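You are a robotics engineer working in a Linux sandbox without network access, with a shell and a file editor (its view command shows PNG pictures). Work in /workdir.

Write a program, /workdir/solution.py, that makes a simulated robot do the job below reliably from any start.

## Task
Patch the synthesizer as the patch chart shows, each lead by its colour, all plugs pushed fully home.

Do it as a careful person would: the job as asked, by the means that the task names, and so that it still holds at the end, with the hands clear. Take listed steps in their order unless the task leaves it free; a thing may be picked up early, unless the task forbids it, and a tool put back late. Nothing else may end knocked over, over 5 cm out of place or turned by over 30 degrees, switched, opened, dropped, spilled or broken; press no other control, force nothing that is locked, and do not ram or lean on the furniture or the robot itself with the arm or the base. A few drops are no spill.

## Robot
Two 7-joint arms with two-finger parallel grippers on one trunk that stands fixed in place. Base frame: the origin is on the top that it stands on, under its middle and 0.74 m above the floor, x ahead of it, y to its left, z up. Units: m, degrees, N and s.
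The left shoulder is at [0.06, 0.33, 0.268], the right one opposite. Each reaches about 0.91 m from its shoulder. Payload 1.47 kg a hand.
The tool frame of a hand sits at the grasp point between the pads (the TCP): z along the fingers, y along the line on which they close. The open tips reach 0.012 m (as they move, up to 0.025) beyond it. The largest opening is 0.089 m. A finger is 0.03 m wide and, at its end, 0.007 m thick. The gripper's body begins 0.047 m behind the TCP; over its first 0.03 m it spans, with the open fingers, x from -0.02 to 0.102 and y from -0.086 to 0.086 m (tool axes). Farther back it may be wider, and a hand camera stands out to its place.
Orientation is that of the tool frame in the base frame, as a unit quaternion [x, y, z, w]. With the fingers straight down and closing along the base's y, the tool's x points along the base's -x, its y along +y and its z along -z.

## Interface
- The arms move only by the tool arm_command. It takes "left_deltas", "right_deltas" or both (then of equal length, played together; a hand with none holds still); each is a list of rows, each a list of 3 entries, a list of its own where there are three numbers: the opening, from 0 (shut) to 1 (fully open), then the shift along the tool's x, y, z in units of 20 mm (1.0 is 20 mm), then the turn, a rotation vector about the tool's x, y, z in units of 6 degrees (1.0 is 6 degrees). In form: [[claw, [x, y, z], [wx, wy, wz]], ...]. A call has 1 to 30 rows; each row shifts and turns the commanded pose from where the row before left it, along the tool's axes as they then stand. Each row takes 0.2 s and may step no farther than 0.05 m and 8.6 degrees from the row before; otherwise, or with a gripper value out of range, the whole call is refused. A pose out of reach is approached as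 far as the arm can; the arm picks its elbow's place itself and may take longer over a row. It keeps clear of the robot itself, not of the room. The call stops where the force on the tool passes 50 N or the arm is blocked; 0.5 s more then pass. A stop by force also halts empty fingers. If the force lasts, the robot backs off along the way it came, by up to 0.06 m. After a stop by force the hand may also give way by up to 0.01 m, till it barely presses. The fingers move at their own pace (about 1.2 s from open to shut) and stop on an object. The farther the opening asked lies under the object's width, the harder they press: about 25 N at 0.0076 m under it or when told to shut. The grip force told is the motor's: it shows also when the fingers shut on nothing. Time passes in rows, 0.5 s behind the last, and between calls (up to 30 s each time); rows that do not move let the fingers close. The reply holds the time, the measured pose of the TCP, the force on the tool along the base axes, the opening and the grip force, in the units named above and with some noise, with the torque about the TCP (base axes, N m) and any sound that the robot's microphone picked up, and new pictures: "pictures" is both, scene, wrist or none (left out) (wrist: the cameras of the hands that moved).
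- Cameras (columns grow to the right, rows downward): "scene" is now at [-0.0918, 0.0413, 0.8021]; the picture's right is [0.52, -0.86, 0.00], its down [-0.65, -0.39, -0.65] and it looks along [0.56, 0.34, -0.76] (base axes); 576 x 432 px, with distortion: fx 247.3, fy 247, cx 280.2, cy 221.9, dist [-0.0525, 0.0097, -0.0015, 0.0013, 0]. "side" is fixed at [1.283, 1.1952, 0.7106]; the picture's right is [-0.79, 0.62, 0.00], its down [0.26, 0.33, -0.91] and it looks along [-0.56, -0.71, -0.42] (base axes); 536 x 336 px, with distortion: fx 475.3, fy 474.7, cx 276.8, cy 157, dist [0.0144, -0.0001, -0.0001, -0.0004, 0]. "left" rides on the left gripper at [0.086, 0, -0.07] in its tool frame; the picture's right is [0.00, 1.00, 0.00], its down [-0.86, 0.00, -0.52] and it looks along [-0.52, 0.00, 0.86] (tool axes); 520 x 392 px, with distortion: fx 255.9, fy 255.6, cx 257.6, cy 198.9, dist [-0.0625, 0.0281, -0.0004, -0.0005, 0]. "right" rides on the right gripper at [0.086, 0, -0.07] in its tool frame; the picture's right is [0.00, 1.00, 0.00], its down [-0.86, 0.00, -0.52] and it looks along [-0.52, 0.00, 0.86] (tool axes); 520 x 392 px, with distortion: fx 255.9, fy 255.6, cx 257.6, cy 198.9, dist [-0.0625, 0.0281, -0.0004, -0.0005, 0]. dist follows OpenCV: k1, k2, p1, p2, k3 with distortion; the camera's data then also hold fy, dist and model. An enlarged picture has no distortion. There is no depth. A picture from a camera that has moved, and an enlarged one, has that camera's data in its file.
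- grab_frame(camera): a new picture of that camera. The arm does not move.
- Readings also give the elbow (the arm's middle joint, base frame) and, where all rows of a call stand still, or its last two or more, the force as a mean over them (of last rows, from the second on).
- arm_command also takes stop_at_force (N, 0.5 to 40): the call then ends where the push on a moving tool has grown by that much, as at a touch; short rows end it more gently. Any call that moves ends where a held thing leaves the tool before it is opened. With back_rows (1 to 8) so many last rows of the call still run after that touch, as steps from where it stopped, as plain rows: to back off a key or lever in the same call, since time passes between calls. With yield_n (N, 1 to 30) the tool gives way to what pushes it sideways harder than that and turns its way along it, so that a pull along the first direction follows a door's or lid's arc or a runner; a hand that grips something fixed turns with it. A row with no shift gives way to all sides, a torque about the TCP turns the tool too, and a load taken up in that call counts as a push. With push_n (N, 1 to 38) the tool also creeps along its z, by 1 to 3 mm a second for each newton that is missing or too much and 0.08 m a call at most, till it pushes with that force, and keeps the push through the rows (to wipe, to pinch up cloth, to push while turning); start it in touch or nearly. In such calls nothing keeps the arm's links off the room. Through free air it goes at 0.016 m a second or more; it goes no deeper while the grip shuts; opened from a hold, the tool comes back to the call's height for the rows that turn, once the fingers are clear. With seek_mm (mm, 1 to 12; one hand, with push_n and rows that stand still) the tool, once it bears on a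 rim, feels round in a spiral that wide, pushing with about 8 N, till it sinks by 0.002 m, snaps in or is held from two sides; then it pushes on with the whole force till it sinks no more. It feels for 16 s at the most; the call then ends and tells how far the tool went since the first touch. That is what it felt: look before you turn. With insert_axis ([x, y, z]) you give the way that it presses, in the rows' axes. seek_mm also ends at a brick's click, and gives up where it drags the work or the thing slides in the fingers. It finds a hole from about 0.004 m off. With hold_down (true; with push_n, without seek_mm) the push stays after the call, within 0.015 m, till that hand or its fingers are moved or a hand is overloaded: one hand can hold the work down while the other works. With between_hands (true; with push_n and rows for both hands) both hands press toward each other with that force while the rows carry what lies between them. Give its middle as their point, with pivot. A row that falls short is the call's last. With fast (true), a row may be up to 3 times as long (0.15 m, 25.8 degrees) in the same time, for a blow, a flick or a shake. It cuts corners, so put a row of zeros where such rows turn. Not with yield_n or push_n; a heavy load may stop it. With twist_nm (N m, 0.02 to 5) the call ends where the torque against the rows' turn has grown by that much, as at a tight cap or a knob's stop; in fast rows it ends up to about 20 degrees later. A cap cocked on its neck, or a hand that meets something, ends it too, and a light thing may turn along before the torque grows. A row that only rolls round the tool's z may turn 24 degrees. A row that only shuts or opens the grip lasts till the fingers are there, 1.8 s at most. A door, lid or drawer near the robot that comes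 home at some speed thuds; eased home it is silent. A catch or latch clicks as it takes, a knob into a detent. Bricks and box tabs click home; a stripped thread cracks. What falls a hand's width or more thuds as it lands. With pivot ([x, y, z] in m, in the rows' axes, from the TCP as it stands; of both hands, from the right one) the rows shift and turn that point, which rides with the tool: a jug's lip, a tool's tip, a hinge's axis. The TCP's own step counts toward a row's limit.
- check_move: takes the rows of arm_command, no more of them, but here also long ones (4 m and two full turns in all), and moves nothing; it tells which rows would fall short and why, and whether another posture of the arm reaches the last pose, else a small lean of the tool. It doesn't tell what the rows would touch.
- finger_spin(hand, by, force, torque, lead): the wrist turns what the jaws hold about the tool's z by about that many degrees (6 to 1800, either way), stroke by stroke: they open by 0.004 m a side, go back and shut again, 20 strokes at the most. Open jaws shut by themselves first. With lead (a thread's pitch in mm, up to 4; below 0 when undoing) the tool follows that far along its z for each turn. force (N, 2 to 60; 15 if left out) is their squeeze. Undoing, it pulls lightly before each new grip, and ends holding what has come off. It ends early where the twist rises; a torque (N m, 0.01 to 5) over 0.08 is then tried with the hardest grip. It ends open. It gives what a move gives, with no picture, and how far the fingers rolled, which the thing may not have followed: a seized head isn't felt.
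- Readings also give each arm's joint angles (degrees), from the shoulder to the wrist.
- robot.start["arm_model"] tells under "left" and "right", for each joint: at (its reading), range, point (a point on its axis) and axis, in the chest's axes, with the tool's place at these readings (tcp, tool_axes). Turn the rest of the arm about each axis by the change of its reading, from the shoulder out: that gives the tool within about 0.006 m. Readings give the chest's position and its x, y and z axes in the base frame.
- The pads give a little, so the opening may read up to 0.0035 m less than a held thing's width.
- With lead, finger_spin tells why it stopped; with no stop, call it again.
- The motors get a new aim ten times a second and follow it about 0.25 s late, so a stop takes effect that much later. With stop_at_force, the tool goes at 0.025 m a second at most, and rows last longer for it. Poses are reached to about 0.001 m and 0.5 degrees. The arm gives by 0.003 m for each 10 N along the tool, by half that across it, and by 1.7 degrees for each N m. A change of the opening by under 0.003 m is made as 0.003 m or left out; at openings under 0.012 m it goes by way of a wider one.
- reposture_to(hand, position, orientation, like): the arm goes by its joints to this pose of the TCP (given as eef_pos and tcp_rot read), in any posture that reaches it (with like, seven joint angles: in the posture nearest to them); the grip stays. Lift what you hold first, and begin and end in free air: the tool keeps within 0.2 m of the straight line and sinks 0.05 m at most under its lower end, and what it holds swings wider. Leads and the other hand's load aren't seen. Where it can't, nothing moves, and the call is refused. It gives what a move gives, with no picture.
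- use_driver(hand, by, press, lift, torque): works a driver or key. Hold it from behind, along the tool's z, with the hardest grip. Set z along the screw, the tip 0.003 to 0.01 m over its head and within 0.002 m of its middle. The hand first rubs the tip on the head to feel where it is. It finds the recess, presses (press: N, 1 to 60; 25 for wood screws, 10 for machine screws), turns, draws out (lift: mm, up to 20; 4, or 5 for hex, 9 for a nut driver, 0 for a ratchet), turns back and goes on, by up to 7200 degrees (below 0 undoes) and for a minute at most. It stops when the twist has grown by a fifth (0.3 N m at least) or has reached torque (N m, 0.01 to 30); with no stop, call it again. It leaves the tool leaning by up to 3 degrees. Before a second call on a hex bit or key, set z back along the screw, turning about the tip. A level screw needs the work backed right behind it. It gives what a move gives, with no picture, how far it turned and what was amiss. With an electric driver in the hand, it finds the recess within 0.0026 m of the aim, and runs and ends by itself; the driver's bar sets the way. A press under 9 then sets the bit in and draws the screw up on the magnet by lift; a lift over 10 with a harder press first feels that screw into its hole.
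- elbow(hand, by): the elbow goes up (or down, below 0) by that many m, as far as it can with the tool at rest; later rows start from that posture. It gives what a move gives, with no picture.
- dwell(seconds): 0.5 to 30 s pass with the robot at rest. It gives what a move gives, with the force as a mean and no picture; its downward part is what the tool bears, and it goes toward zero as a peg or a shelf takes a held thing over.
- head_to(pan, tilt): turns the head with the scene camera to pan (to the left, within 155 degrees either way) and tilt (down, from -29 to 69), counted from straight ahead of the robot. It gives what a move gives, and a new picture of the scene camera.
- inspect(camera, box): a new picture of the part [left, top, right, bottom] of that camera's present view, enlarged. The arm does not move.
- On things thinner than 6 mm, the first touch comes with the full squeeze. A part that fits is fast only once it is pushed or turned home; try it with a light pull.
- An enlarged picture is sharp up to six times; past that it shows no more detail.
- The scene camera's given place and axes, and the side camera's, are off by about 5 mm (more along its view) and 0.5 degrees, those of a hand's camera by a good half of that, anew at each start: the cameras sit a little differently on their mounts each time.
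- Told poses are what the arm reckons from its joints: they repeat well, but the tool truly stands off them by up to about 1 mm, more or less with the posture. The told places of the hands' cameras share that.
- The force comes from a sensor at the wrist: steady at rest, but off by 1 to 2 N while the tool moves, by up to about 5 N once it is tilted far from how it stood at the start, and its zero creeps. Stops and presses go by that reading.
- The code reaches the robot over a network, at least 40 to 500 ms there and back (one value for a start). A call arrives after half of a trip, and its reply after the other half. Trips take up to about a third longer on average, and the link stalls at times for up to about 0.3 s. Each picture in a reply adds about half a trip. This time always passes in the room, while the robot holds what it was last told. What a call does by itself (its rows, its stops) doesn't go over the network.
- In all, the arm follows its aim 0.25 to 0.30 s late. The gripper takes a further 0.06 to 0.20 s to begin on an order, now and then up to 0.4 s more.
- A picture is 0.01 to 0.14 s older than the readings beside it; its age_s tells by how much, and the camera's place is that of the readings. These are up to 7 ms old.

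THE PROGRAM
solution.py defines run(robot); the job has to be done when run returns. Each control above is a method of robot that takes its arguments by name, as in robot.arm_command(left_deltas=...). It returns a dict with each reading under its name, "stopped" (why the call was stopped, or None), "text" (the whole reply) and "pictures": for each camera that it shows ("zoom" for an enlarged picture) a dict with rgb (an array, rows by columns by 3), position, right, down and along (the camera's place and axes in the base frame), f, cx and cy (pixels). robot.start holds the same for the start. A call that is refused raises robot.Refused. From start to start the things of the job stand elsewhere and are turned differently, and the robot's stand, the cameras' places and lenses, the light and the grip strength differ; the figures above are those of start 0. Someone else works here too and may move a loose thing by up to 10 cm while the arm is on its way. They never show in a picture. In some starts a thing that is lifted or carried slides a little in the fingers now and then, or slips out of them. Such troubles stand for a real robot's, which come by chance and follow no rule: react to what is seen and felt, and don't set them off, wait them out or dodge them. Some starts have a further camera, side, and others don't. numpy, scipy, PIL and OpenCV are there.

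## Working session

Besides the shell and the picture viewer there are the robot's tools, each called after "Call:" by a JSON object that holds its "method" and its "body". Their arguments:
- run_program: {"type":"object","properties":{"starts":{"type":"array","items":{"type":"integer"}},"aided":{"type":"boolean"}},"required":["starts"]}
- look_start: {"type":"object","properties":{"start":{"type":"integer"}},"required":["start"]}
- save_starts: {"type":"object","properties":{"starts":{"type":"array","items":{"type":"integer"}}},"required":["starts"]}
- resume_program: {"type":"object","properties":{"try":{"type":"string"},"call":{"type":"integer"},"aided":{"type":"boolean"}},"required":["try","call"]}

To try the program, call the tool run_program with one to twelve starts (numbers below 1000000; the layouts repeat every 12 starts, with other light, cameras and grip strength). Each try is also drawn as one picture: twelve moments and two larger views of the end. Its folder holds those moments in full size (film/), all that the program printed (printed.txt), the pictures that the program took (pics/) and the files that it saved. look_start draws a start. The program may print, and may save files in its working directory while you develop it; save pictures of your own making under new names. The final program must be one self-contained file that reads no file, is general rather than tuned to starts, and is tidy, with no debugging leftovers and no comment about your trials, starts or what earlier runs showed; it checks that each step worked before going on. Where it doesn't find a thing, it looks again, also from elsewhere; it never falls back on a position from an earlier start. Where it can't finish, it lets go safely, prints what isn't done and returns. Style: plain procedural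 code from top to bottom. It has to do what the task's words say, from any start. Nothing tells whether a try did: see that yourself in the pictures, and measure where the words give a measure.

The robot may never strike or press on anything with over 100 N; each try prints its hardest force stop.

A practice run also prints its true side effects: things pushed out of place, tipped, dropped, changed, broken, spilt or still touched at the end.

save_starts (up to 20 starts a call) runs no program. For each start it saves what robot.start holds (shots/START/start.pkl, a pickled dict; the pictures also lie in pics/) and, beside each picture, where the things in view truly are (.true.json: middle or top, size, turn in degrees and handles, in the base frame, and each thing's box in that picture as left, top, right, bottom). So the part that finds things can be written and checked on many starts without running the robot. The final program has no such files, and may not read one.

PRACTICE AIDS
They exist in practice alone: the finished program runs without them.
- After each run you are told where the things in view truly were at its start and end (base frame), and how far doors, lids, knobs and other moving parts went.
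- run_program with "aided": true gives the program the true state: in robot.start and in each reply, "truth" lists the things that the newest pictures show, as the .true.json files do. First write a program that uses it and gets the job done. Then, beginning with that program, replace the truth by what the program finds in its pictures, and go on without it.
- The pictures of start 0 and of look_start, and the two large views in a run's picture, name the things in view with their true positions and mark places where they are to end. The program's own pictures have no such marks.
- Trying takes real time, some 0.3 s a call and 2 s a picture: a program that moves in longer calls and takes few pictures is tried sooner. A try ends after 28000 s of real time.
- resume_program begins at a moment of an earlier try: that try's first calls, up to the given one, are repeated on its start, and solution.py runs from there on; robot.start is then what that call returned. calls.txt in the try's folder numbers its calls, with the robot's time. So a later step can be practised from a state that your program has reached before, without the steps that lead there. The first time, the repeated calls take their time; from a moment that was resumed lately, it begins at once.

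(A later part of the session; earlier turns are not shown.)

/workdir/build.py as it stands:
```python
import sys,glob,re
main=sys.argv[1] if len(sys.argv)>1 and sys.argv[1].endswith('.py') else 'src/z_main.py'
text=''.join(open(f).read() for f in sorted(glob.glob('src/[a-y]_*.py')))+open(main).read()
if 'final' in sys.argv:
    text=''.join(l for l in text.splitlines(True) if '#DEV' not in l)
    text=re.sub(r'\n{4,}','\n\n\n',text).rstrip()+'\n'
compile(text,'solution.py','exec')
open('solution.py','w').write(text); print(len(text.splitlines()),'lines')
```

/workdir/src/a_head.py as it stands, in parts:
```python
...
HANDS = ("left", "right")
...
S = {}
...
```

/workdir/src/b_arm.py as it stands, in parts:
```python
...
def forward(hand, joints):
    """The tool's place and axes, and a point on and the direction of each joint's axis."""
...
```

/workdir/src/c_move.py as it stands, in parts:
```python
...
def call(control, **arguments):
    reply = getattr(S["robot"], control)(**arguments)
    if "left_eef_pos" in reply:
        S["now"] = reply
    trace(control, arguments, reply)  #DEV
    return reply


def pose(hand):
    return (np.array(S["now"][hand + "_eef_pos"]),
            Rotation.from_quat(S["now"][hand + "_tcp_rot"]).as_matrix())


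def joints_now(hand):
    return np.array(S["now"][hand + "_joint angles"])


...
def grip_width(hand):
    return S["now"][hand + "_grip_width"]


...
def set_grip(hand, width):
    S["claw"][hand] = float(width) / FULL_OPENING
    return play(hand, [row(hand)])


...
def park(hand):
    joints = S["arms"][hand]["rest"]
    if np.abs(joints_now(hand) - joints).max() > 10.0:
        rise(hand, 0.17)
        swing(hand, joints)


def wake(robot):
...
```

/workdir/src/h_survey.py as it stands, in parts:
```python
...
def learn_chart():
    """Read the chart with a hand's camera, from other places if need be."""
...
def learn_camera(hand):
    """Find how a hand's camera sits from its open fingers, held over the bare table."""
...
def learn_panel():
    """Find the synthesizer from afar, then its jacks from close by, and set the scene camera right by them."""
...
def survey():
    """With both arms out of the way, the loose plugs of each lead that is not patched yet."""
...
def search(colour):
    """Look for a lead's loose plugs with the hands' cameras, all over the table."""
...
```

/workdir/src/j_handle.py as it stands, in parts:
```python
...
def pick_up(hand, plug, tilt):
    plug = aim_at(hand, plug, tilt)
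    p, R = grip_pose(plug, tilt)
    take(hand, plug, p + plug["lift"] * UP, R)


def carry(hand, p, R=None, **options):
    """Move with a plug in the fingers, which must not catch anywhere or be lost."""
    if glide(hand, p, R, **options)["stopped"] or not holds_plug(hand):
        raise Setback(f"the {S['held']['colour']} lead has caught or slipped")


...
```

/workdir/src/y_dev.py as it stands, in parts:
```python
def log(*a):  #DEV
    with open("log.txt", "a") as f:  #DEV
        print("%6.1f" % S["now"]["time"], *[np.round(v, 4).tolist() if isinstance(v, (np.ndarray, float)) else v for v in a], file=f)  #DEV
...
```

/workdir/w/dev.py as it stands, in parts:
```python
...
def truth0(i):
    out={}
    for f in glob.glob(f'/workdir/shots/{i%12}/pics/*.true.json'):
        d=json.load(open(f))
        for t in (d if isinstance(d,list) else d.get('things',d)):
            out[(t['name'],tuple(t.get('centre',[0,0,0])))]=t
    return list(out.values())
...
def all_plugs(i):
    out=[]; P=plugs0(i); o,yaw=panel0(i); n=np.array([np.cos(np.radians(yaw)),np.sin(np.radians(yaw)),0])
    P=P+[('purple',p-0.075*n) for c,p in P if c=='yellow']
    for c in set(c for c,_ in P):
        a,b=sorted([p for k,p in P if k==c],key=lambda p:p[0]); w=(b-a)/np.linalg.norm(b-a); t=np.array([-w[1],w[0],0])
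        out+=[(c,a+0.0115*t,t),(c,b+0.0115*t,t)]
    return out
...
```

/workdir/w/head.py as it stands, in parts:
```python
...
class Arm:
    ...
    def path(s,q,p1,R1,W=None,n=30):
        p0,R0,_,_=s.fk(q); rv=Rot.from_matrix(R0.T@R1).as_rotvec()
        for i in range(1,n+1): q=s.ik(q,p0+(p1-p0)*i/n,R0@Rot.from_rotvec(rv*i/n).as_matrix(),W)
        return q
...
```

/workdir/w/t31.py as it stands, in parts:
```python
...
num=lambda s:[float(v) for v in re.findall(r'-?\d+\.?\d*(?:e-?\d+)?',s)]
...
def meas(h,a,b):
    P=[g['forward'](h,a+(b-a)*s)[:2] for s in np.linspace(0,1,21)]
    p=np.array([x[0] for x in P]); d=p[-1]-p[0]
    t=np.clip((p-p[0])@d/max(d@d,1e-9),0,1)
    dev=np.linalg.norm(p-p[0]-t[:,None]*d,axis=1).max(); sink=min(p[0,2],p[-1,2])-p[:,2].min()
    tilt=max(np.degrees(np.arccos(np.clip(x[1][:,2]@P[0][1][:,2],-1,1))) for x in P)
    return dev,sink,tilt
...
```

```bash
cd /workdir && cat > w/t32.py <<'E'
exec(open('w/t31.py').read().split('acc=[]')[0])
rows=[]
for s in range(108,120):
    last={}; tl=0
    for l in open(f'runs/015_start{s}/log.txt'):
        m=re.search(r'(rep|arm) ([LR]) (.*)',l)
        if m and '#' in l:
            n=num(m.group(3)); q=np.array(n[3:10]); h={'L':'left','R':'right'}[m.group(2)]; t=float(l[:6])
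            if m.group(1)=='rep' and h in last and 'stopped' not in l and 0.012<n[13]<0.0155: rows.append((s,t,np.round(meas(h,last[h],q),3),last[h],q,t-tl))
            last[h]=q; tl=t
print(len(rows))
print('by j1 change'); 
for r in sorted(rows,key=lambda r:-abs(r[3][0]-r[4][0]))[:7]: print(*r)
print('by tilt')
for r in sorted(rows,key=lambda r:-r[2][2])[:7]: print(*r)
print('j2 sign')
for r in [r for r in rows if r[3][1]*r[4][1]<0 and r[0] not in(110,113)][:6]: print(*r)
E
python3 w/t32.py; grep -A3 "swing left 0.0678" runs/015_start116/log.txt | cut -c1-150 | head -5; sed -n '/ 913/,/ 947/p' runs/015_start116/log.txt | head -0; grep -n "reposture" runs/015_start116/calls.txt | awk '$2>930 && $2<950' | head
```

```text
319
by j1 change
108 2356.9 [ 0.027  0.    30.297] [ 104.  -37. -116.   88.  -33.   76.   55.] [ 51.  -5. -75.  91.  -7.  60. -22.] 2.800000000000182
111 1127.4 [ 0.035  0.    29.519] [100. -49. -98.  90. -49.  83.  -2.] [ 47.  -8. -65.  93. -10.  60. -21.] 2.2000000000000455
116 968.8 [ 0.019  0.    15.378] [  96.  -18. -114.  107.  -18.   66.  -14.] [ 48.  -5. -68.  85.  -6.  81. -20.] 1.8999999999999773
117 1211.2 [ 0.015  0.    14.48 ] [  85.  -17. -109.  109.  -18.   65.   66.] [ 51. -14. -70.  86. -16.  83. -22.] 3.6000000000001364
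116 935.5 [0.025 0.    1.412] [  69.   18. -109.  123.   19.   64.   19.] [  98.  -34. -115.  104.  -35.   63.   -4.] 2.2000000000000455
111 1062.0 [0.023 0.    0.736] [  74.   -8. -101.  116.   -9.   62.   80.] [  96.  -13. -114.   69.  -12.  104.  -24.] 3.0
108 1863.0 [0.026 0.    1.531] [ 22. -74. -43. 153. -41.  93. 105.] [ 41. -57. -28. 107. -28. 122.   9.] 2.7000000000000455
by tilt
110 920.5 [ 0.533  0.    94.925] [-115.  -47.  149.   61.   22.   77.   36.] [-128.  -47.  -10.   59.   -6.   73.   50.] 5.100000000000023
116 419.6 [ 0.06   0.    31.544] [47. 11. -7. 76.  1. 61. 41.] [ 46. -16. -46.  92. -12.  98.   0.] 2.0
108 403.5 [ 0.013  0.    31.337] [ 55.  40. -19.  63.  12.  78. 129.] [51. 14. -8. 71.  2. 63. 43.] 2.5
108 405.1 [ 0.021  0.    31.289] [51. 14. -8. 71.  2. 63. 43.] [ 50.   9. -30.  71.   4. 100.  22.] 1.6000000000000227
112 289.2 [ 0.012  0.    31.205] [ 44.  37. -26.  69.  16.  77. 111.] [ 44.  11. -19.  76.   5.  62.  27.] 2.6999999999999886
111 467.5 [ 0.06   0.    31.142] [ 50.  19. -11.  65.   4.  65.  36.] [ 44.  -3. -49.  84.  -2.  98.  -9.] 2.6999999999999886
112 291.1 [ 0.009  0.    31.048] [ 44.  11. -19.  76.   5.  62.  27.] [ 45.  14. -17.  64.   4. 102.  31.] 1.900000000000034
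j2 sign
108 56.7 [0.016 0.    3.251] [ 50.  24. -57.  55.  21. 109.   4.] [ 48.  -9. -36.  90.  -5.  97.  13.] 1.4000000000000057
108 415.4 [0.005 0.    1.273] [ 35.  -1. -41. 126.   0.  54.  -4.] [ 42.   4. -32. 125.   3.  52.   9.] 1.7999999999999545
108 1865.3 [ 0.018  0.    11.813] [ 41. -57. -28. 107. -28. 122.   9.] [ 32.  16. -67.  64.  15. 109. -28.] 2.2999999999999545
108 1866.6 [0.005 0.    1.473] [ 32.  16. -67.  64.  15. 109. -28.] [ 49.  -2. -51.  83.  -1.  98.  -1.] 1.2999999999999545
108 2358.6 [ 0.045  0.    29.512] [ 51.  -5. -75.  91.  -7.  60. -22.] [ 50.   3. -34.  78.   2.  98.  17.] 1.699999999999818
108 2724.6 [ 0.014  0.    21.596] [ 41.  14. -19. 115.   6.  50. -57.] [ 47.  -4. -33. 140. -36.  33.  76.] 3.5
 933.3 swing left 0.0678 1
 933.3 SETBACK the left arm finds no way: it found no way there; nothing moved
 933.3 swing left 0.03 1
 935.5    #851 rep L [0.5429, 0.5808, 0.1549] [98, -34, -115, 104, -35, 63, -4] F [0.0, 0.6, -0.6] 0.014  
851:851 935.5 s reposture_to
856:856 947.0 s reposture_to
```

```bash
cd /workdir && cat > w/t33.py <<'E'
import sys,re; sys.path.insert(0,'w')
from dev import *
num=lambda s:[float(v) for v in re.findall(r'-?\d+\.?\d*(?:e-?\d+)?',s)]
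for s in range(108,120):
    P=all_plugs(s); seen=set(); out=[]; col=None
    for l in open(f'runs/015_start{s}/log.txt'):
        if ' JOB ' in l: col=l.split()[2]
        if ' aim ' in l and col not in seen:
            seen.add(col); c=np.array(num(l.split('aim')[1])[:3])
            out.append('%s %.0f'%(col[:3],1e3*min(np.linalg.norm((c-p)[:2]) for k,p,t in P if k==col)))
    pan=[num(l.split('panel')[1])[:4] for l in open(f'runs/015_start{s}/log.txt') if ' panel [' in l]
    cloth=[(t['name'],t['centre'],t.get('size')) for t in truth0(s) if 'plug' not in t['name'] and 'lead' not in t['name']]
    print(s,out,'panel',np.round(pan[1],3),np.round(pan[-1],3),cloth)
E
python3 w/t33.py
```

```text
108 ['gre 2', 'blu 1', 'pur 2', 'ora 2', 'yel 7', 'red 2'] panel [ 0.455 -0.126 -0.002  1.168] [ 0.455 -0.125 -0.     1.252] []
109 ['gre 1', 'blu 1', 'pur 0', 'ora 1', 'yel 1', 'red 1'] panel [ 0.457 -0.215 -0.001  4.391] [ 0.456 -0.216 -0.     4.367] []
110 ['gre 1', 'blu 2', 'pur 0', 'yel 4', 'ora 1', 'red 1'] panel [ 0.443 -0.244  0.001 -1.743] [ 0.446 -0.244 -0.    -1.266] []
111 ['gre 1', 'blu 2', 'pur 2', 'yel 4', 'ora 2', 'red 2'] panel [ 0.442 -0.117 -0.    -3.358] [ 0.442 -0.117 -0.    -3.238] []
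112 ['gre 1', 'blu 2', 'pur 2', 'yel 5', 'ora 1', 'red 1'] panel [ 0.453 -0.296 -0.001  2.262] [ 0.453 -0.296  0.     2.289] []
113 ['gre 1', 'blu 2', 'pur 1', 'yel 3', 'ora 1', 'red 1'] panel [ 0.427 -0.118  0.001 -1.641] [ 0.428 -0.118 -0.001 -1.631] []
114 ['gre 2', 'blu 2', 'pur 2', 'yel 6', 'ora 3', 'red 2'] panel [ 0.437 -0.108 -0.001  0.538] [ 0.437 -0.108  0.     0.553] []
115 ['gre 2', 'blu 2', 'pur 1', 'yel 6', 'ora 1', 'red 4'] panel [ 0.442 -0.235 -0.001 -0.156] [ 0.443 -0.235  0.    -0.147] []
116 ['gre 1', 'blu 0', 'pur 0', 'ora 2', 'yel 2', 'red 0'] panel [ 0.43  -0.095 -0.002  0.317] [ 0.43  -0.096 -0.     0.221] []
117 ['gre 1', 'blu 1', 'pur 1', 'ora 2', 'yel 1', 'red 2'] panel [ 0.45  -0.103 -0.001 -1.976] [ 0.449 -0.102  0.    -2.07 ] []
118 ['gre 3', 'blu 2', 'yel 1', 'pur 1', 'ora 2', 'red 2'] panel [ 0.456 -0.292 -0.003 -1.195] [ 0.454 -0.293 -0.    -1.593] []
119 ['gre 2', 'blu 1', 'pur 0', 'yel 1', 'ora 2', 'red 2'] panel [ 0.446 -0.231 -0.    -0.314] [ 0.446 -0.231  0.    -0.136] []
```

```bash
cd /workdir && cat > w/t34.py <<'E'
import sys,re; sys.path.insert(0,'w')
from dev import *
num=lambda s:[float(v) for v in re.findall(r'-?\d+\.?\d*(?:e-?\d+)?',s)]
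run=int(sys.argv[1]); rows={}
for d in sorted(glob.glob(f'runs/{run:03d}_start*')):
    s=d.split('start')[1]; spots={}; pend=None; ok=False
    for l in open(d+'/log.txt'):
        w=l[6:].split()
        if not w: continue
        if w[0]=='panel': pn=num(l.split('panel')[1])[:4]
        if w[0]=='spot': spots[(w[1],w[2],w[3])]=(float(w[4]),float(w[5]))
        if w[0]=='JOB':
            if not l.strip().endswith('None'): pend=(w[1],w[2],w[3]); spot=spots[pend]; ok=False
        if w[0]=='HOLE': ok=True
        if w[0]=='aim' and pend and ok:
            n=num(l.split('aim')[1]); c=np.array(n[:2])-pn[:2]; y=np.radians(pn[3])
            u,v=c@[-np.sin(y),np.cos(y)],c@[np.cos(y),np.sin(y)]
            sg=np.sign(int(pend[2])*0.034-spot[0])
            rows.setdefault(pend[0],[]).append('%s%s u%.2f:%+.0f,%+.0f %.0f°%s'%(pend[1][0],pend[2],spot[0],sg*(u-spot[0])*1e3,(v-spot[1])*1e3,sg*(((n[3]-pn[3])-90*sg+180)%360-180),'C'*('crowded' in l))+('*' if spot[1]>0.11 else ''))
            pend=None
for c,r in rows.items(): print(c,' | '.join(r))
E
python3 w/t34.py 15
```

```text
green l5 u0.38:+47,+17 -6° | l5 u0.38:+45,+9 -8° | l5 u0.38:+37,+17 -4° | l5 u0.38:+21,+2 -9° | l5 u0.38:+22,-17 -15° | l5 u0.38:+28,+7 -8° | l5 u0.38:+18,-4 -10° | l5 u0.38:+2,+23 -5°C | l5 u0.38:+30,+10 -7° | l5 u0.38:+17,-13 -13° | l5 u0.38:+28,+29 -1°C | l5 u0.38:+3,-8 -11°
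blue l3 u0.32:+37,-5 -29°* | l3 u0.32:+25,-21 -29°* | l3 u0.32:+59,+4 -26°* | l3 u0.32:+63,+6 -29°C* | l3 u0.32:+18,-8 -24°* | l3 u0.32:+14,+0 -20°* | l3 u0.32:+21,+6 -20°* | l3 u0.32:+33,+25 -18°* | l3 u0.32:+5,-2 -19°* | l3 u0.32:+6,-22 -25°* | l3 u0.28:+19,-21 -0° | l3 u0.32:+13,-45 -33°*
purple l11 u0.28:-35,+7 -24°* | r11 u0.28:-4,-26 -53°* | r11 u0.28:+5,-24 -53°* | l9 u0.48:+7,-19 -15° | r9 u0.42:+22,+11 -22° | l9 u0.48:+51,-28 -23° | l9 u0.48:+22,+14 -4° | r11 u0.28:-12,-21 -49°* | l9 u0.48:+15,-21 -16° | l9 u0.48:+9,-16 -12° | r9 u0.40:+21,+2 -27° | r11 u0.28:-28,-4 -30°*
yellow r8 u0.02:+22,-26 -31° | r8 u0.02:+14,-31 -31° | r8 u0.02:+25,-22 -28° | r8 u0.02:+20,-28 -26° | r8 u0.02:+36,-23 -23°* | r8 u0.02:+19,-26 -33° | r8 u0.02:+22,-29 -13° | r8 u0.00:+56,-19 -35° | r8 u0.02:+25,-25 -23°* | r8 u0.02:+21,-26 -4° | r1 u0.26:+24,+18 9° | r8 u0.02:+33,+3 -7°
orange l6 u0.46:+44,-16 -20°* | l6 u0.46:+37,+5 -12°* | l6 u0.44:+22,-24 -19°* | l6 u0.44:+7,-27 -24°* | l6 u0.44:+21,-6 -19°* | l6 u0.46:+39,-25 -22°* | l6 u0.44:+42,-2 -16°* | l6 u0.44:+62,-21 -22°C* | l6 u0.44:+28,-31 -26°* | l6 u0.46:+41,-19 -22°*
red l2 u0.28:+49,-6 113°C* | l2 u0.30:+41,+1 -14°* | l0 u0.26:+33,-42 -52°C* | l2 u0.32:+14,+19 -16°C | l2 u0.30:-2,+35 -22°C | l2 u-0.04:+17,-5 -12° | l0 u0.10:+33,-27 -41°* | l2 u0.30:+16,-1 -5°C | l2 u0.30:+37,+10 -16°C*
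```

```bash
cd /workdir && cat > w/t35.py <<'E'
exec(open('w/t32.py').read().split("print(len(rows))")[0])
def dev2(h,a,b):
    P=[g['forward'](h,a+(b-a)*s)[1] for s in np.linspace(0,1,21)]
    z=np.array([R[:,2] for R in P]); up=np.array([R[2] for R in P])
    ang=lambda u,v: np.degrees(np.arccos(np.clip(u@v,-1,1)))
    d0,d1=ang(up,up[0]),ang(up,up[-1])
    return round(float((d0+d1-d0[-1]).max()/2),1), round(float(np.minimum(d0,d1).max()),1), round(float(d0[-1]),1)
A=[(dev2('left',r[3],r[4]),r[0],r[1]) for r in rows if r[0] not in (110,)]
print(sorted(A,reverse=True)[:8]); print(sorted(A,key=lambda a:-a[0][1])[:5])
for a,b in [([99,-35,-109,95,-34,75,-17],[34,21,-80,73,25,87,-40]),([97,-24,-115,101,-24,69,-40],[42,12,-81,79,14,84,-37]),([96,-28,-109,101,-28,71,-15],[42,7,-74,80,9,83,-31]),([86,-37,-98,102,-38,74,-48],[42,5,-76,81,6,82,-33]),([69,18,-109,123,19,64,19],[50,-12,-73,81,-12,103,-25])]:
    print(dev2('left',np.array(a,float),np.array(b,float)))
E
python3 w/t35.py; awk '$1+0>=926 && $1+0<=934' runs/015_start116/log.txt | cut -c1-140 | tail -6
```

```text
[((10.9, 11.6, 1.7), 108, 1865.3), ((9.8, 10.1, 1.7), 119, 1139.4), ((6.7, 7.0, 0.5), 116, 588.4), ((6.6, 6.6, 1.0), 118, 1124.9), ((5.6, 5.9, 1.7), 115, 783.0), ((5.4, 20.7, 31.1), 108, 2356.9), ((5.2, 14.8, 21.4), 108, 2724.6), ((5.1, 5.4, 0.9), 109, 2892.3)]
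[((5.4, 20.7, 31.1), 108, 2356.9), ((3.4, 19.3, 32.5), 116, 417.6), ((3.4, 18.9, 31.9), 112, 289.2), ((3.6, 18.6, 31.8), 108, 403.5), ((3.2, 18.3, 30.9), 114, 415.0)]
(1.6, 7.8, 15.7)
(0.6, 6.8, 14.3)
(0.3, 6.9, 14.7)
(0.4, 7.2, 14.3)
(4.7, 4.7, 1.0)
 933.3    #850 arm L [0.4167, 0.5815, 0.2204] [69, 18, -109, 123, 19, 64, 19] F [0.0, 0.4, -0.6] 0.014  
 933.3 swing left 0.0678 1
 933.3 SETBACK the left arm finds no way: it found no way there; nothing moved
 933.3 swing left 0.03 1
```

```bash
cd /workdir && cat > w/x16.py <<'E'
def to(hand, q):
    q = np.array(q, float)
    p, R = forward(hand, q)[:2]
    try:
        call("reposture_to", hand=hand, position=[float(v) for v in p], orientation=[float(v) for v in Rotation.from_matrix(R).as_quat()], like=[float(v) for v in q])
        return "ok" + str((joints_now(hand) - q).round().astype(int).tolist())
    except S["robot"].Refused as e:
        return "REFUSED"


def run(robot):
    wake(robot)
    for hand in HANDS:
        park(hand)
    pairs = [([99,-35,-109,95,-34,75,-17],[34,21,-80,73,25,87,-40]),([96,-28,-109,101,-28,71,-15],[42,7,-74,80,9,83,-31]),([69,18,-109,123,19,64,19],[50,-12,-73,81,-12,103,-25]),
             ([102,55,-151,155,23,77,35],[42,-58,-29,107,-30,123,8]),([96,-13,-114,69,-12,104,-24],[50,12,-20,70,5,100,25])]
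    for claw in (0.089, 0.0):
        set_grip("left", claw)
        for a, b in pairs:
            a, b = np.array(a, float), np.array(b, float)
            r0 = to("left", a)
            r1 = to("left", b)
            r2 = ""
            if r1 == "REFUSED":
                r2 = [to("left", a + (b - a) * s) for s in (0.5, 1.0)]
            print(claw, r0, r1, r2)
            park("left")
E
python3 build.py w/x16.py
```

```text
1437 lines
```

Call:
{"method": "run_program", "body": {"starts": [116], "aided": true}}

```text
start 116: the program ran to its end; ended at 76 s after 34 calls; force stops 0; side effects: none; picture: runs/016_start116/film.png
truly, at the start (base frame, m): red patch lead middle [0.465, 0.664, 0.003]; red patch plug middle [0.445, 0.554, 0.007], turned -49.0 degrees; red patch plug middle [0.411, 0.566, 0.007], turned 169.0 degrees; yellow patch lead middle [0.593, 0.001, 0.015]; yellow patch plug middle [0.612, -0.11, 0.019], turned -8.0 degrees; yellow patch plug middle [0.576, -0.11, 0.019], turned -168.0 degrees; blue patch lead middle [0.593, 0.321, 0.015]; blue patch plug middle [0.612, 0.21, 0.019], turned -15.0 degrees; blue patch plug middle [0.576, 0.21, 0.019], turned -146.0 degrees; green patch lead middle [0.518, 0.321, 0.015]; green patch plug middle [0.536, 0.21, 0.019], turned -14.0 degrees; green patch plug middle [0.501, 0.21, 0.019], turned -161.0 degrees; orange patch lead middle [0.283, 0.603, 0.003]; orange patch plug middle [0.278, 0.491, 0.007], turned -21.0 degrees; orange patch plug middle [0.243, 0.498, 0.007], turned -180.0 degrees; purple patch lead middle [0.518, 0.001, 0.015]
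truly, at the end (base frame, m): red patch lead middle [0.465, 0.664, 0.003]; red patch plug middle [0.445, 0.554, 0.007], turned -49.0 degrees; red patch plug middle [0.411, 0.566, 0.007], turned 169.0 degrees; yellow patch lead middle [0.593, 0.001, 0.015]; yellow patch plug middle [0.612, -0.11, 0.019], turned -8.0 degrees; yellow patch plug middle [0.576, -0.11, 0.019], turned -168.0 degrees; blue patch lead middle [0.593, 0.321, 0.015]; blue patch plug middle [0.612, 0.21, 0.019], turned -15.0 degrees; blue patch plug middle [0.576, 0.21, 0.019], turned -146.0 degrees; green patch lead middle [0.518, 0.321, 0.015]; green patch plug middle [0.536, 0.21, 0.019], turned -14.0 degrees; green patch plug middle [0.501, 0.21, 0.019], turned -161.0 degrees; orange patch lead middle [0.283, 0.603, 0.003]; orange patch plug middle [0.278, 0.491, 0.007], turned -21.0 degrees; orange patch plug middle [0.243, 0.498, 0.007], turned -180.0 degrees; purple patch lead middle [0.518, 0.001, 0.015]
0.089 ok[0, -1, 1, 0, -1, 1, 1] ok[1, 2, -3, 0, 2, 1, -1] 
0.089 ok[-1, -1, 2, 0, -1, 1, 1] ok[2, 1, -3, 0, 1, 0, -1] 
0.089 ok[-2, 2, 1, 0, 2, 1, -2] ok[-2, 1, 1, 0, 1, 0, -1] 
0.089 ok[-4, 2, 3, 0, 3, 2, -3] ok[-3, 1, 0, 0, 1, -1, -2] 
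0.089 ok[-2, -2, 5, 0, -2, 1, 2] ok[-1, 0, 1, 0, 0, 0, 0] 
0.0 ok[-1, -1, 2, 0, -1, 1, 1] ok[0, 2, -3, 0, 3, 1, -1] 
0.0 ok[-1, -1, 2, 0, -2, 1, 1] ok[1, 1, -2, 0, 1, 0, 0] 
0.0 ok[-2, 2, 1, 0, 2, 1, -2] ok[-3, 1, 1, 0, 1, 0, -1] 
0.0 ok[-4, 2, 3, 0, 3, 2, -3] ok[-3, 1, 0, 0, 1, -1, -2] 
0.0 ok[-3, -2, 5, 0, -2, 0, 1] ok[-2, 0, 2, 0, 0, 0, 0]
```

```bash
cd /workdir && cat > w/x17.py <<'E'
def to(hand, q):
    q = np.array(q, float)
    p, R = forward(hand, q)[:2]
    try:
        call("reposture_to", hand=hand, position=[float(v) for v in p], orientation=[float(v) for v in Rotation.from_matrix(R).as_quat()], like=[float(v) for v in q])
        return "ok" + ("" if np.abs(joints_now(hand) - q).max() < 8 else str((joints_now(hand) - q).round().astype(int).tolist()))
    except S["robot"].Refused as e:
        return "NO"


def run(robot):
    wake(robot)
    for hand in HANDS:
        park(hand)
    learn_chart()
    learn_camera("left")
    learn_panel()
    plug = survey()["red"][0]
    pick_up("left", plug, 0.0)
    carry("left", np.r_[pose("left")[0][:2], 0.22])
    pairs = [([69,18,-109,123,19,64,19],[50,-12,-73,81,-12,103,-25]),([96,-28,-109,101,-28,71,-15],[42,7,-74,80,9,83,-31]),([99,-35,-109,95,-34,75,-17],[34,21,-80,73,25,87,-40]),
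             ([96,-13,-114,69,-12,104,-24],[50,12,-20,70,5,100,25]),([102,55,-151,155,23,77,35],[42,-58,-29,107,-30,123,8])]
    def walk(q):
        out = ""
        for _ in range(12):
            here = joints_now("left")
            for share in (1.0, 0.5, 0.25, 0.12):
                r = to("left", here + (np.array(q) - here) * share)
                out += " %.2f:%s" % (share, r)
                if r != "NO":
                    break
            if share == 1.0 or r == "NO":
                break
        return out
    for a, b in pairs:
        print("to a", walk(a)); print("  a->b", walk(b), grip_width("left"))
E
python3 build.py w/x17.py
```

```text
1446 lines
```

Call:
{"method": "run_program", "body": {"starts": [116]}}

```text
start 116: the program ran to its end; ended at 77 s after 73 calls; force stops 0; side effects: synth red lead a is still touched; picture: runs/017_start116/film.png
truly, at the start (base frame, m): red patch lead middle [0.465, 0.664, 0.003]; red patch plug middle [0.445, 0.554, 0.007], turned -49.0 degrees; red patch plug middle [0.411, 0.566, 0.007], turned 169.0 degrees; yellow patch lead middle [0.593, 0.001, 0.015]; yellow patch plug middle [0.612, -0.11, 0.019], turned -8.0 degrees; yellow patch plug middle [0.576, -0.11, 0.019], turned -168.0 degrees; blue patch lead middle [0.593, 0.321, 0.015]; blue patch plug middle [0.612, 0.21, 0.019], turned -15.0 degrees; blue patch plug middle [0.576, 0.21, 0.019], turned -146.0 degrees; green patch lead middle [0.518, 0.321, 0.015]; green patch plug middle [0.536, 0.21, 0.019], turned -14.0 degrees; green patch plug middle [0.501, 0.21, 0.019], turned -161.0 degrees; orange patch lead middle [0.283, 0.603, 0.003]; orange patch plug middle [0.278, 0.491, 0.007], turned -21.0 degrees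; orange patch plug middle [0.243, 0.498, 0.007], turned -180.0 degrees; purple patch lead middle [0.518, 0.001, 0.015]
truly, at the end (base frame, m): red patch lead middle [0.259, 0.489, 0.302]; red patch plug middle [0.221, 0.492, 0.442], turned -63.0 degrees; red patch plug middle [0.215, 0.51, 0.121], turned -167.0 degrees; yellow patch lead middle [0.593, 0.001, 0.015]; yellow patch plug middle [0.612, -0.11, 0.019], turned -8.0 degrees; yellow patch plug middle [0.576, -0.11, 0.019], turned -169.0 degrees; blue patch lead middle [0.593, 0.321, 0.015]; blue patch plug middle [0.612, 0.21, 0.019], turned -24.0 degrees; blue patch plug middle [0.576, 0.21, 0.019], turned -123.0 degrees; green patch lead middle [0.509, 0.323, 0.015]; green patch plug middle [0.521, 0.213, 0.019], turned -158.0 degrees; green patch plug middle [0.501, 0.21, 0.019], turned -16.0 degrees; orange patch lead middle [0.283, 0.603, 0.003]; orange patch plug middle [0.278, 0.491, 0.007], turned -17.0 degrees; orange patch plug middle [0.243, 0.498, 0.007], turned -180.0 degrees; purple patch lead middle [0.518, 0.001, 0.015]
to a  1.00:NO 0.50:ok 1.00:ok
  a->b  1.00:NO 0.50:ok 1.00:ok 0.014
to a  1.00:ok
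  a->b  1.00:NO 0.50:ok 1.00:ok 0.014
to a  1.00:NO 0.50:ok 1.00:ok
  a->b  1.00:NO 0.50:ok 1.00:ok 0.014
to a  1.00:NO 0.50:ok 1.00:ok
  a->b  1.00:NO 0.50:NO 0.25:ok 1.00:NO 0.50:ok 1.00:ok 0.014
to a  1.00:NO 0.50:ok 1.00:ok
  a->b  1.00:NO 0.50:NO 0.25:ok 1.00:NO 0.50:NO 0.25:ok 1.00:NO 0.50:NO 0.25:ok 1.00:ok 0.014
```

```bash
cd /workdir && sed -n 1956,1968p runs/015_start109/log.txt | grep "arm\|rep\|rest" | cut -c1-135; echo; awk '$1+0>=590 && $1+0<=606' runs/015_start109/log.txt | grep "arm\|rep\|rest" | cut -c1-135; echo;  awk '$1+0>=2867 && $1+0<=2900' runs/015_start109/log.txt | grep "arm\|rep\|rest" | cut -c1-135; echo; awk '$1+0>=1098 && $1+0<=1145' runs/015_start119/log.txt | grep "arm\|rep\|rest" | cut -c1-135
```

```text
1094.4    #945 arm L [0.2077, 0.3797, 0.0828] [48, -30, -48, 164, 145, -42, -48] F [0.2, 0.2, 0.4] 0.0267  
1094.4 rest [0.2077, 0.37, 0.0071] 102.2934 pitch 0.2809 1.0
1096.3    #948 arm L [0.2057, 0.3758, 0.0598] [50, -24, -51, 165, 145, -35, -46] F [-0.1, 0.9, 0.3] 0.0267  
1097.1    #949 arm L [0.2072, 0.3749, 0.0597] [51, -24, -51, 165, 146, -35, -46] F [-0.1, 0.5, 0.6] 0.0267  
1098.0    #950 arm L [0.2061, 0.375, 0.0597] [50, -24, -51, 165, 145, -35, -46] F [0.1, 0.6, 0.5] 0.0267  
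1100.1    #951 arm L [0.2063, 0.3757, 0.031] [58, -16, -61, 165, 146, -26, -49] F [-0.1, 0.7, 0.5] 0.0267 stopped in row 4 (left hand):
1101.5    #952 arm L [0.2062, 0.3758, 0.0309] [58, -16, -61, 165, 146, -26, -49] F [-0.3, 0.8, 0.4] 0.0136  ['stops so far: 1, the hard

 595.0    #532 rep L [0.272, 0.4, 0.1479] [50, -24, -54, 145, 154, -52, -59] F [-0.3, 0.4, -0.2] 0.0203  
 596.3    #533 arm L [0.2719, 0.4, 0.1478] [50, -24, -54, 145, 154, -52, -59] F [-0.2, 0.4, -0.2] 0.0264  
 598.5    #536 arm L [0.2331, 0.3919, 0.0836] [48, -22, -54, 157, 151, -39, -55] F [-0.3, -0.2, 0.1] 0.0264  
 598.5 rest [0.2336, 0.3822, 0.007] 106.8302 pitch -0.1208 1.0
 600.2    #539 arm L [0.2316, 0.3881, 0.0574] [53, -16, -60, 158, 153, -32, -56] F [-0.5, 0.0, 0.4] 0.0264  
 601.0    #540 arm L [0.2325, 0.3869, 0.0574] [53, -15, -60, 158, 153, -32, -56] F [-0.5, 0.5, 0.1] 0.0264  
 601.9    #541 arm L [0.2317, 0.387, 0.0563] [53, -15, -60, 158, 153, -31, -56] F [-0.6, 0.2, 0.1] 0.0264  
 603.8    #542 arm L [0.2321, 0.387, 0.0274] [77, -10, -86, 158, 154, -24, -58] F [-0.4, -0.2, 0.0] 0.0264  
 605.2    #543 arm L [0.2321, 0.387, 0.0273] [77, -10, -86, 158, 154, -24, -58] F [-0.4, -0.2, 0.1] 0.0139  

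2867.3    #2070 rep R [0.4195, -0.4602, 0.2995] [46, -35, -51, 122, -26, 81, 4] F [0.4, 0.4, 1.2] 0.0203  ['stops so far: 1, the hardes
2870.6    #2071 rep L [0.3005, 0.358, 0.1478] [46, -64, -50, 162, -45, 76, 118] F [0.4, 0.7, 0.6] 0.0267  ['stops so far: 1, the hardes
2871.5    #2072 arm L [0.3008, 0.3583, 0.148] [46, -64, -50, 162, -45, 76, 118] F [0.6, 0.7, 0.6] 0.0267  ['stops so far: 1, the hardes
2873.1    #2075 arm L [0.2547, 0.3708, 0.0839] [33, -71, -59, 175, -58, 74, 106] F [0.8, 1.1, 0.6] 0.0267  ['stops so far: 1, the harde
2873.1 rest [0.2514, 0.3619, 0.007] 77.9284 pitch -0.1589 1.0
2874.8    #2078 arm L [0.2519, 0.3675, 0.059] [33, -66, -65, 177, -64, 68, 108] F [0.4, 0.8, 0.1] 0.0267  ['stops so far: 1, the hardes
2875.6    #2079 arm L [0.2531, 0.3674, 0.06] [32, -67, -65, 177, -64, 68, 108] F [0.2, 1.0, 0.3] 0.0267  ['stops so far: 1, the hardest
2876.5    #2080 arm L [0.2518, 0.3672, 0.0589] [32, -67, -65, 177, -65, 68, 108] F [0.3, 1.0, 0.6] 0.0267  ['stops so far: 1, the harde
2878.3    #2081 arm L [0.2535, 0.3679, 0.0305] [35, -59, -75, 177, -73, 60, 111] F [0.9, 1.3, 3.5] 0.0267  ['stops so far: 1, the harde
2879.7    #2082 arm L [0.2526, 0.3677, 0.0302] [35, -59, -75, 177, -74, 60, 111] F [0.2, 1.3, 0.5] 0.0139  ['stops so far: 1, the harde
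2888.1    #2084 arm L [0.2534, 0.3665, 0.2199] [40, -76, -34, 159, -33, 93, 107] F [0.1, 1.1, 0.1] 0.0139  ['stops so far: 1, the harde
2890.5    #2085 rep L [0.2525, 0.3669, 0.461] [46, -53, -20, 112, -18, 117, 29] F [0.3, 1.2, 0.1] 0.0139  ['stops so far: 1, the hardes
2892.3    #2086 rep L [0.4783, 0.3679, 0.4799] [45, -5, -46, 78, -4, 105, 2] F [-0.4, 0.9, 0.1] 0.0139  ['stops so far: 1, the hardest 
2894.2    #2087 rep L [0.4781, 0.2766, 0.4401] [49, -9, -36, 89, -5, 97, 16] F [0.3, 1.0, -0.3] 0.0139  ['stops so far: 1, the hardest 
2898.1    #2089 arm L [0.4783, 0.2768, 0.3906] [48, -12, -35, 100, -7, 89, 17] F [0.1, 0.9, -0.1] 0.0139  ['stops so far: 1, the hardes

1108.5    #703 rep L [0.2974, 0.4669, 0.1485] [40, -74, -61, 155, -57, 87, 139] F [0.4, -0.2, 0.1] 0.0  
1110.1    #704 arm L [0.2974, 0.4668, 0.1484] [40, -74, -61, 155, -57, 87, 139] F [0.3, -0.3, 0.0] 0.0268  
1113.3    #707 arm L [0.2644, 0.45, 0.0825] [31, -78, -70, 167, -69, 83, 137] F [0.0, -0.5, -0.4] 0.0268  
1113.3 rest [0.2674, 0.4419, 0.007] 117.8359 pitch -0.0029 1.0
1116.7    #710 arm L [0.2654, 0.4473, 0.0572] [32, -76, -77, 168, -74, 79, 138] F [0.4, -0.1, -0.3] 0.0268  
1118.1    #711 arm L [0.2655, 0.447, 0.0574] [32, -76, -77, 168, -74, 79, 139] F [0.1, -0.1, -0.1] 0.0268  
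1119.3    #712 arm L [0.2641, 0.4467, 0.0574] [32, -76, -77, 168, -74, 79, 138] F [0.3, 0.0, 0.0] 0.0268  
1121.6    #713 arm L [0.2655, 0.4467, 0.0266] [34, -74, -86, 168, -83, 75, 140] F [0.1, -0.3, -0.2] 0.0268  
1123.5    #714 arm L [0.2654, 0.4467, 0.0265] [34, -74, -86, 168, -83, 75, 140] F [0.2, -0.2, -0.1] 0.014  
1133.1    #716 arm L [0.265, 0.4462, 0.2202] [37, -78, -44, 153, -43, 97, 137] F [0.2, -0.3, -0.9] 0.014  
1136.7    #717 rep L [0.2652, 0.4469, 0.4601] [46, -54, -28, 108, -26, 120, 14] F [0.2, -0.1, -0.8] 0.014  
1139.4    #718 rep L [0.5076, 0.4459, 0.4804] [39, 10, -65, 67, 10, 107, -22] F [0.0, -0.4, -0.8] 0.014  
1141.4    #719 rep L [0.5072, 0.2585, 0.4406] [51, 0, -41, 82, 0, 98, 9] F [0.2, -0.4, -0.9] 0.014  
```

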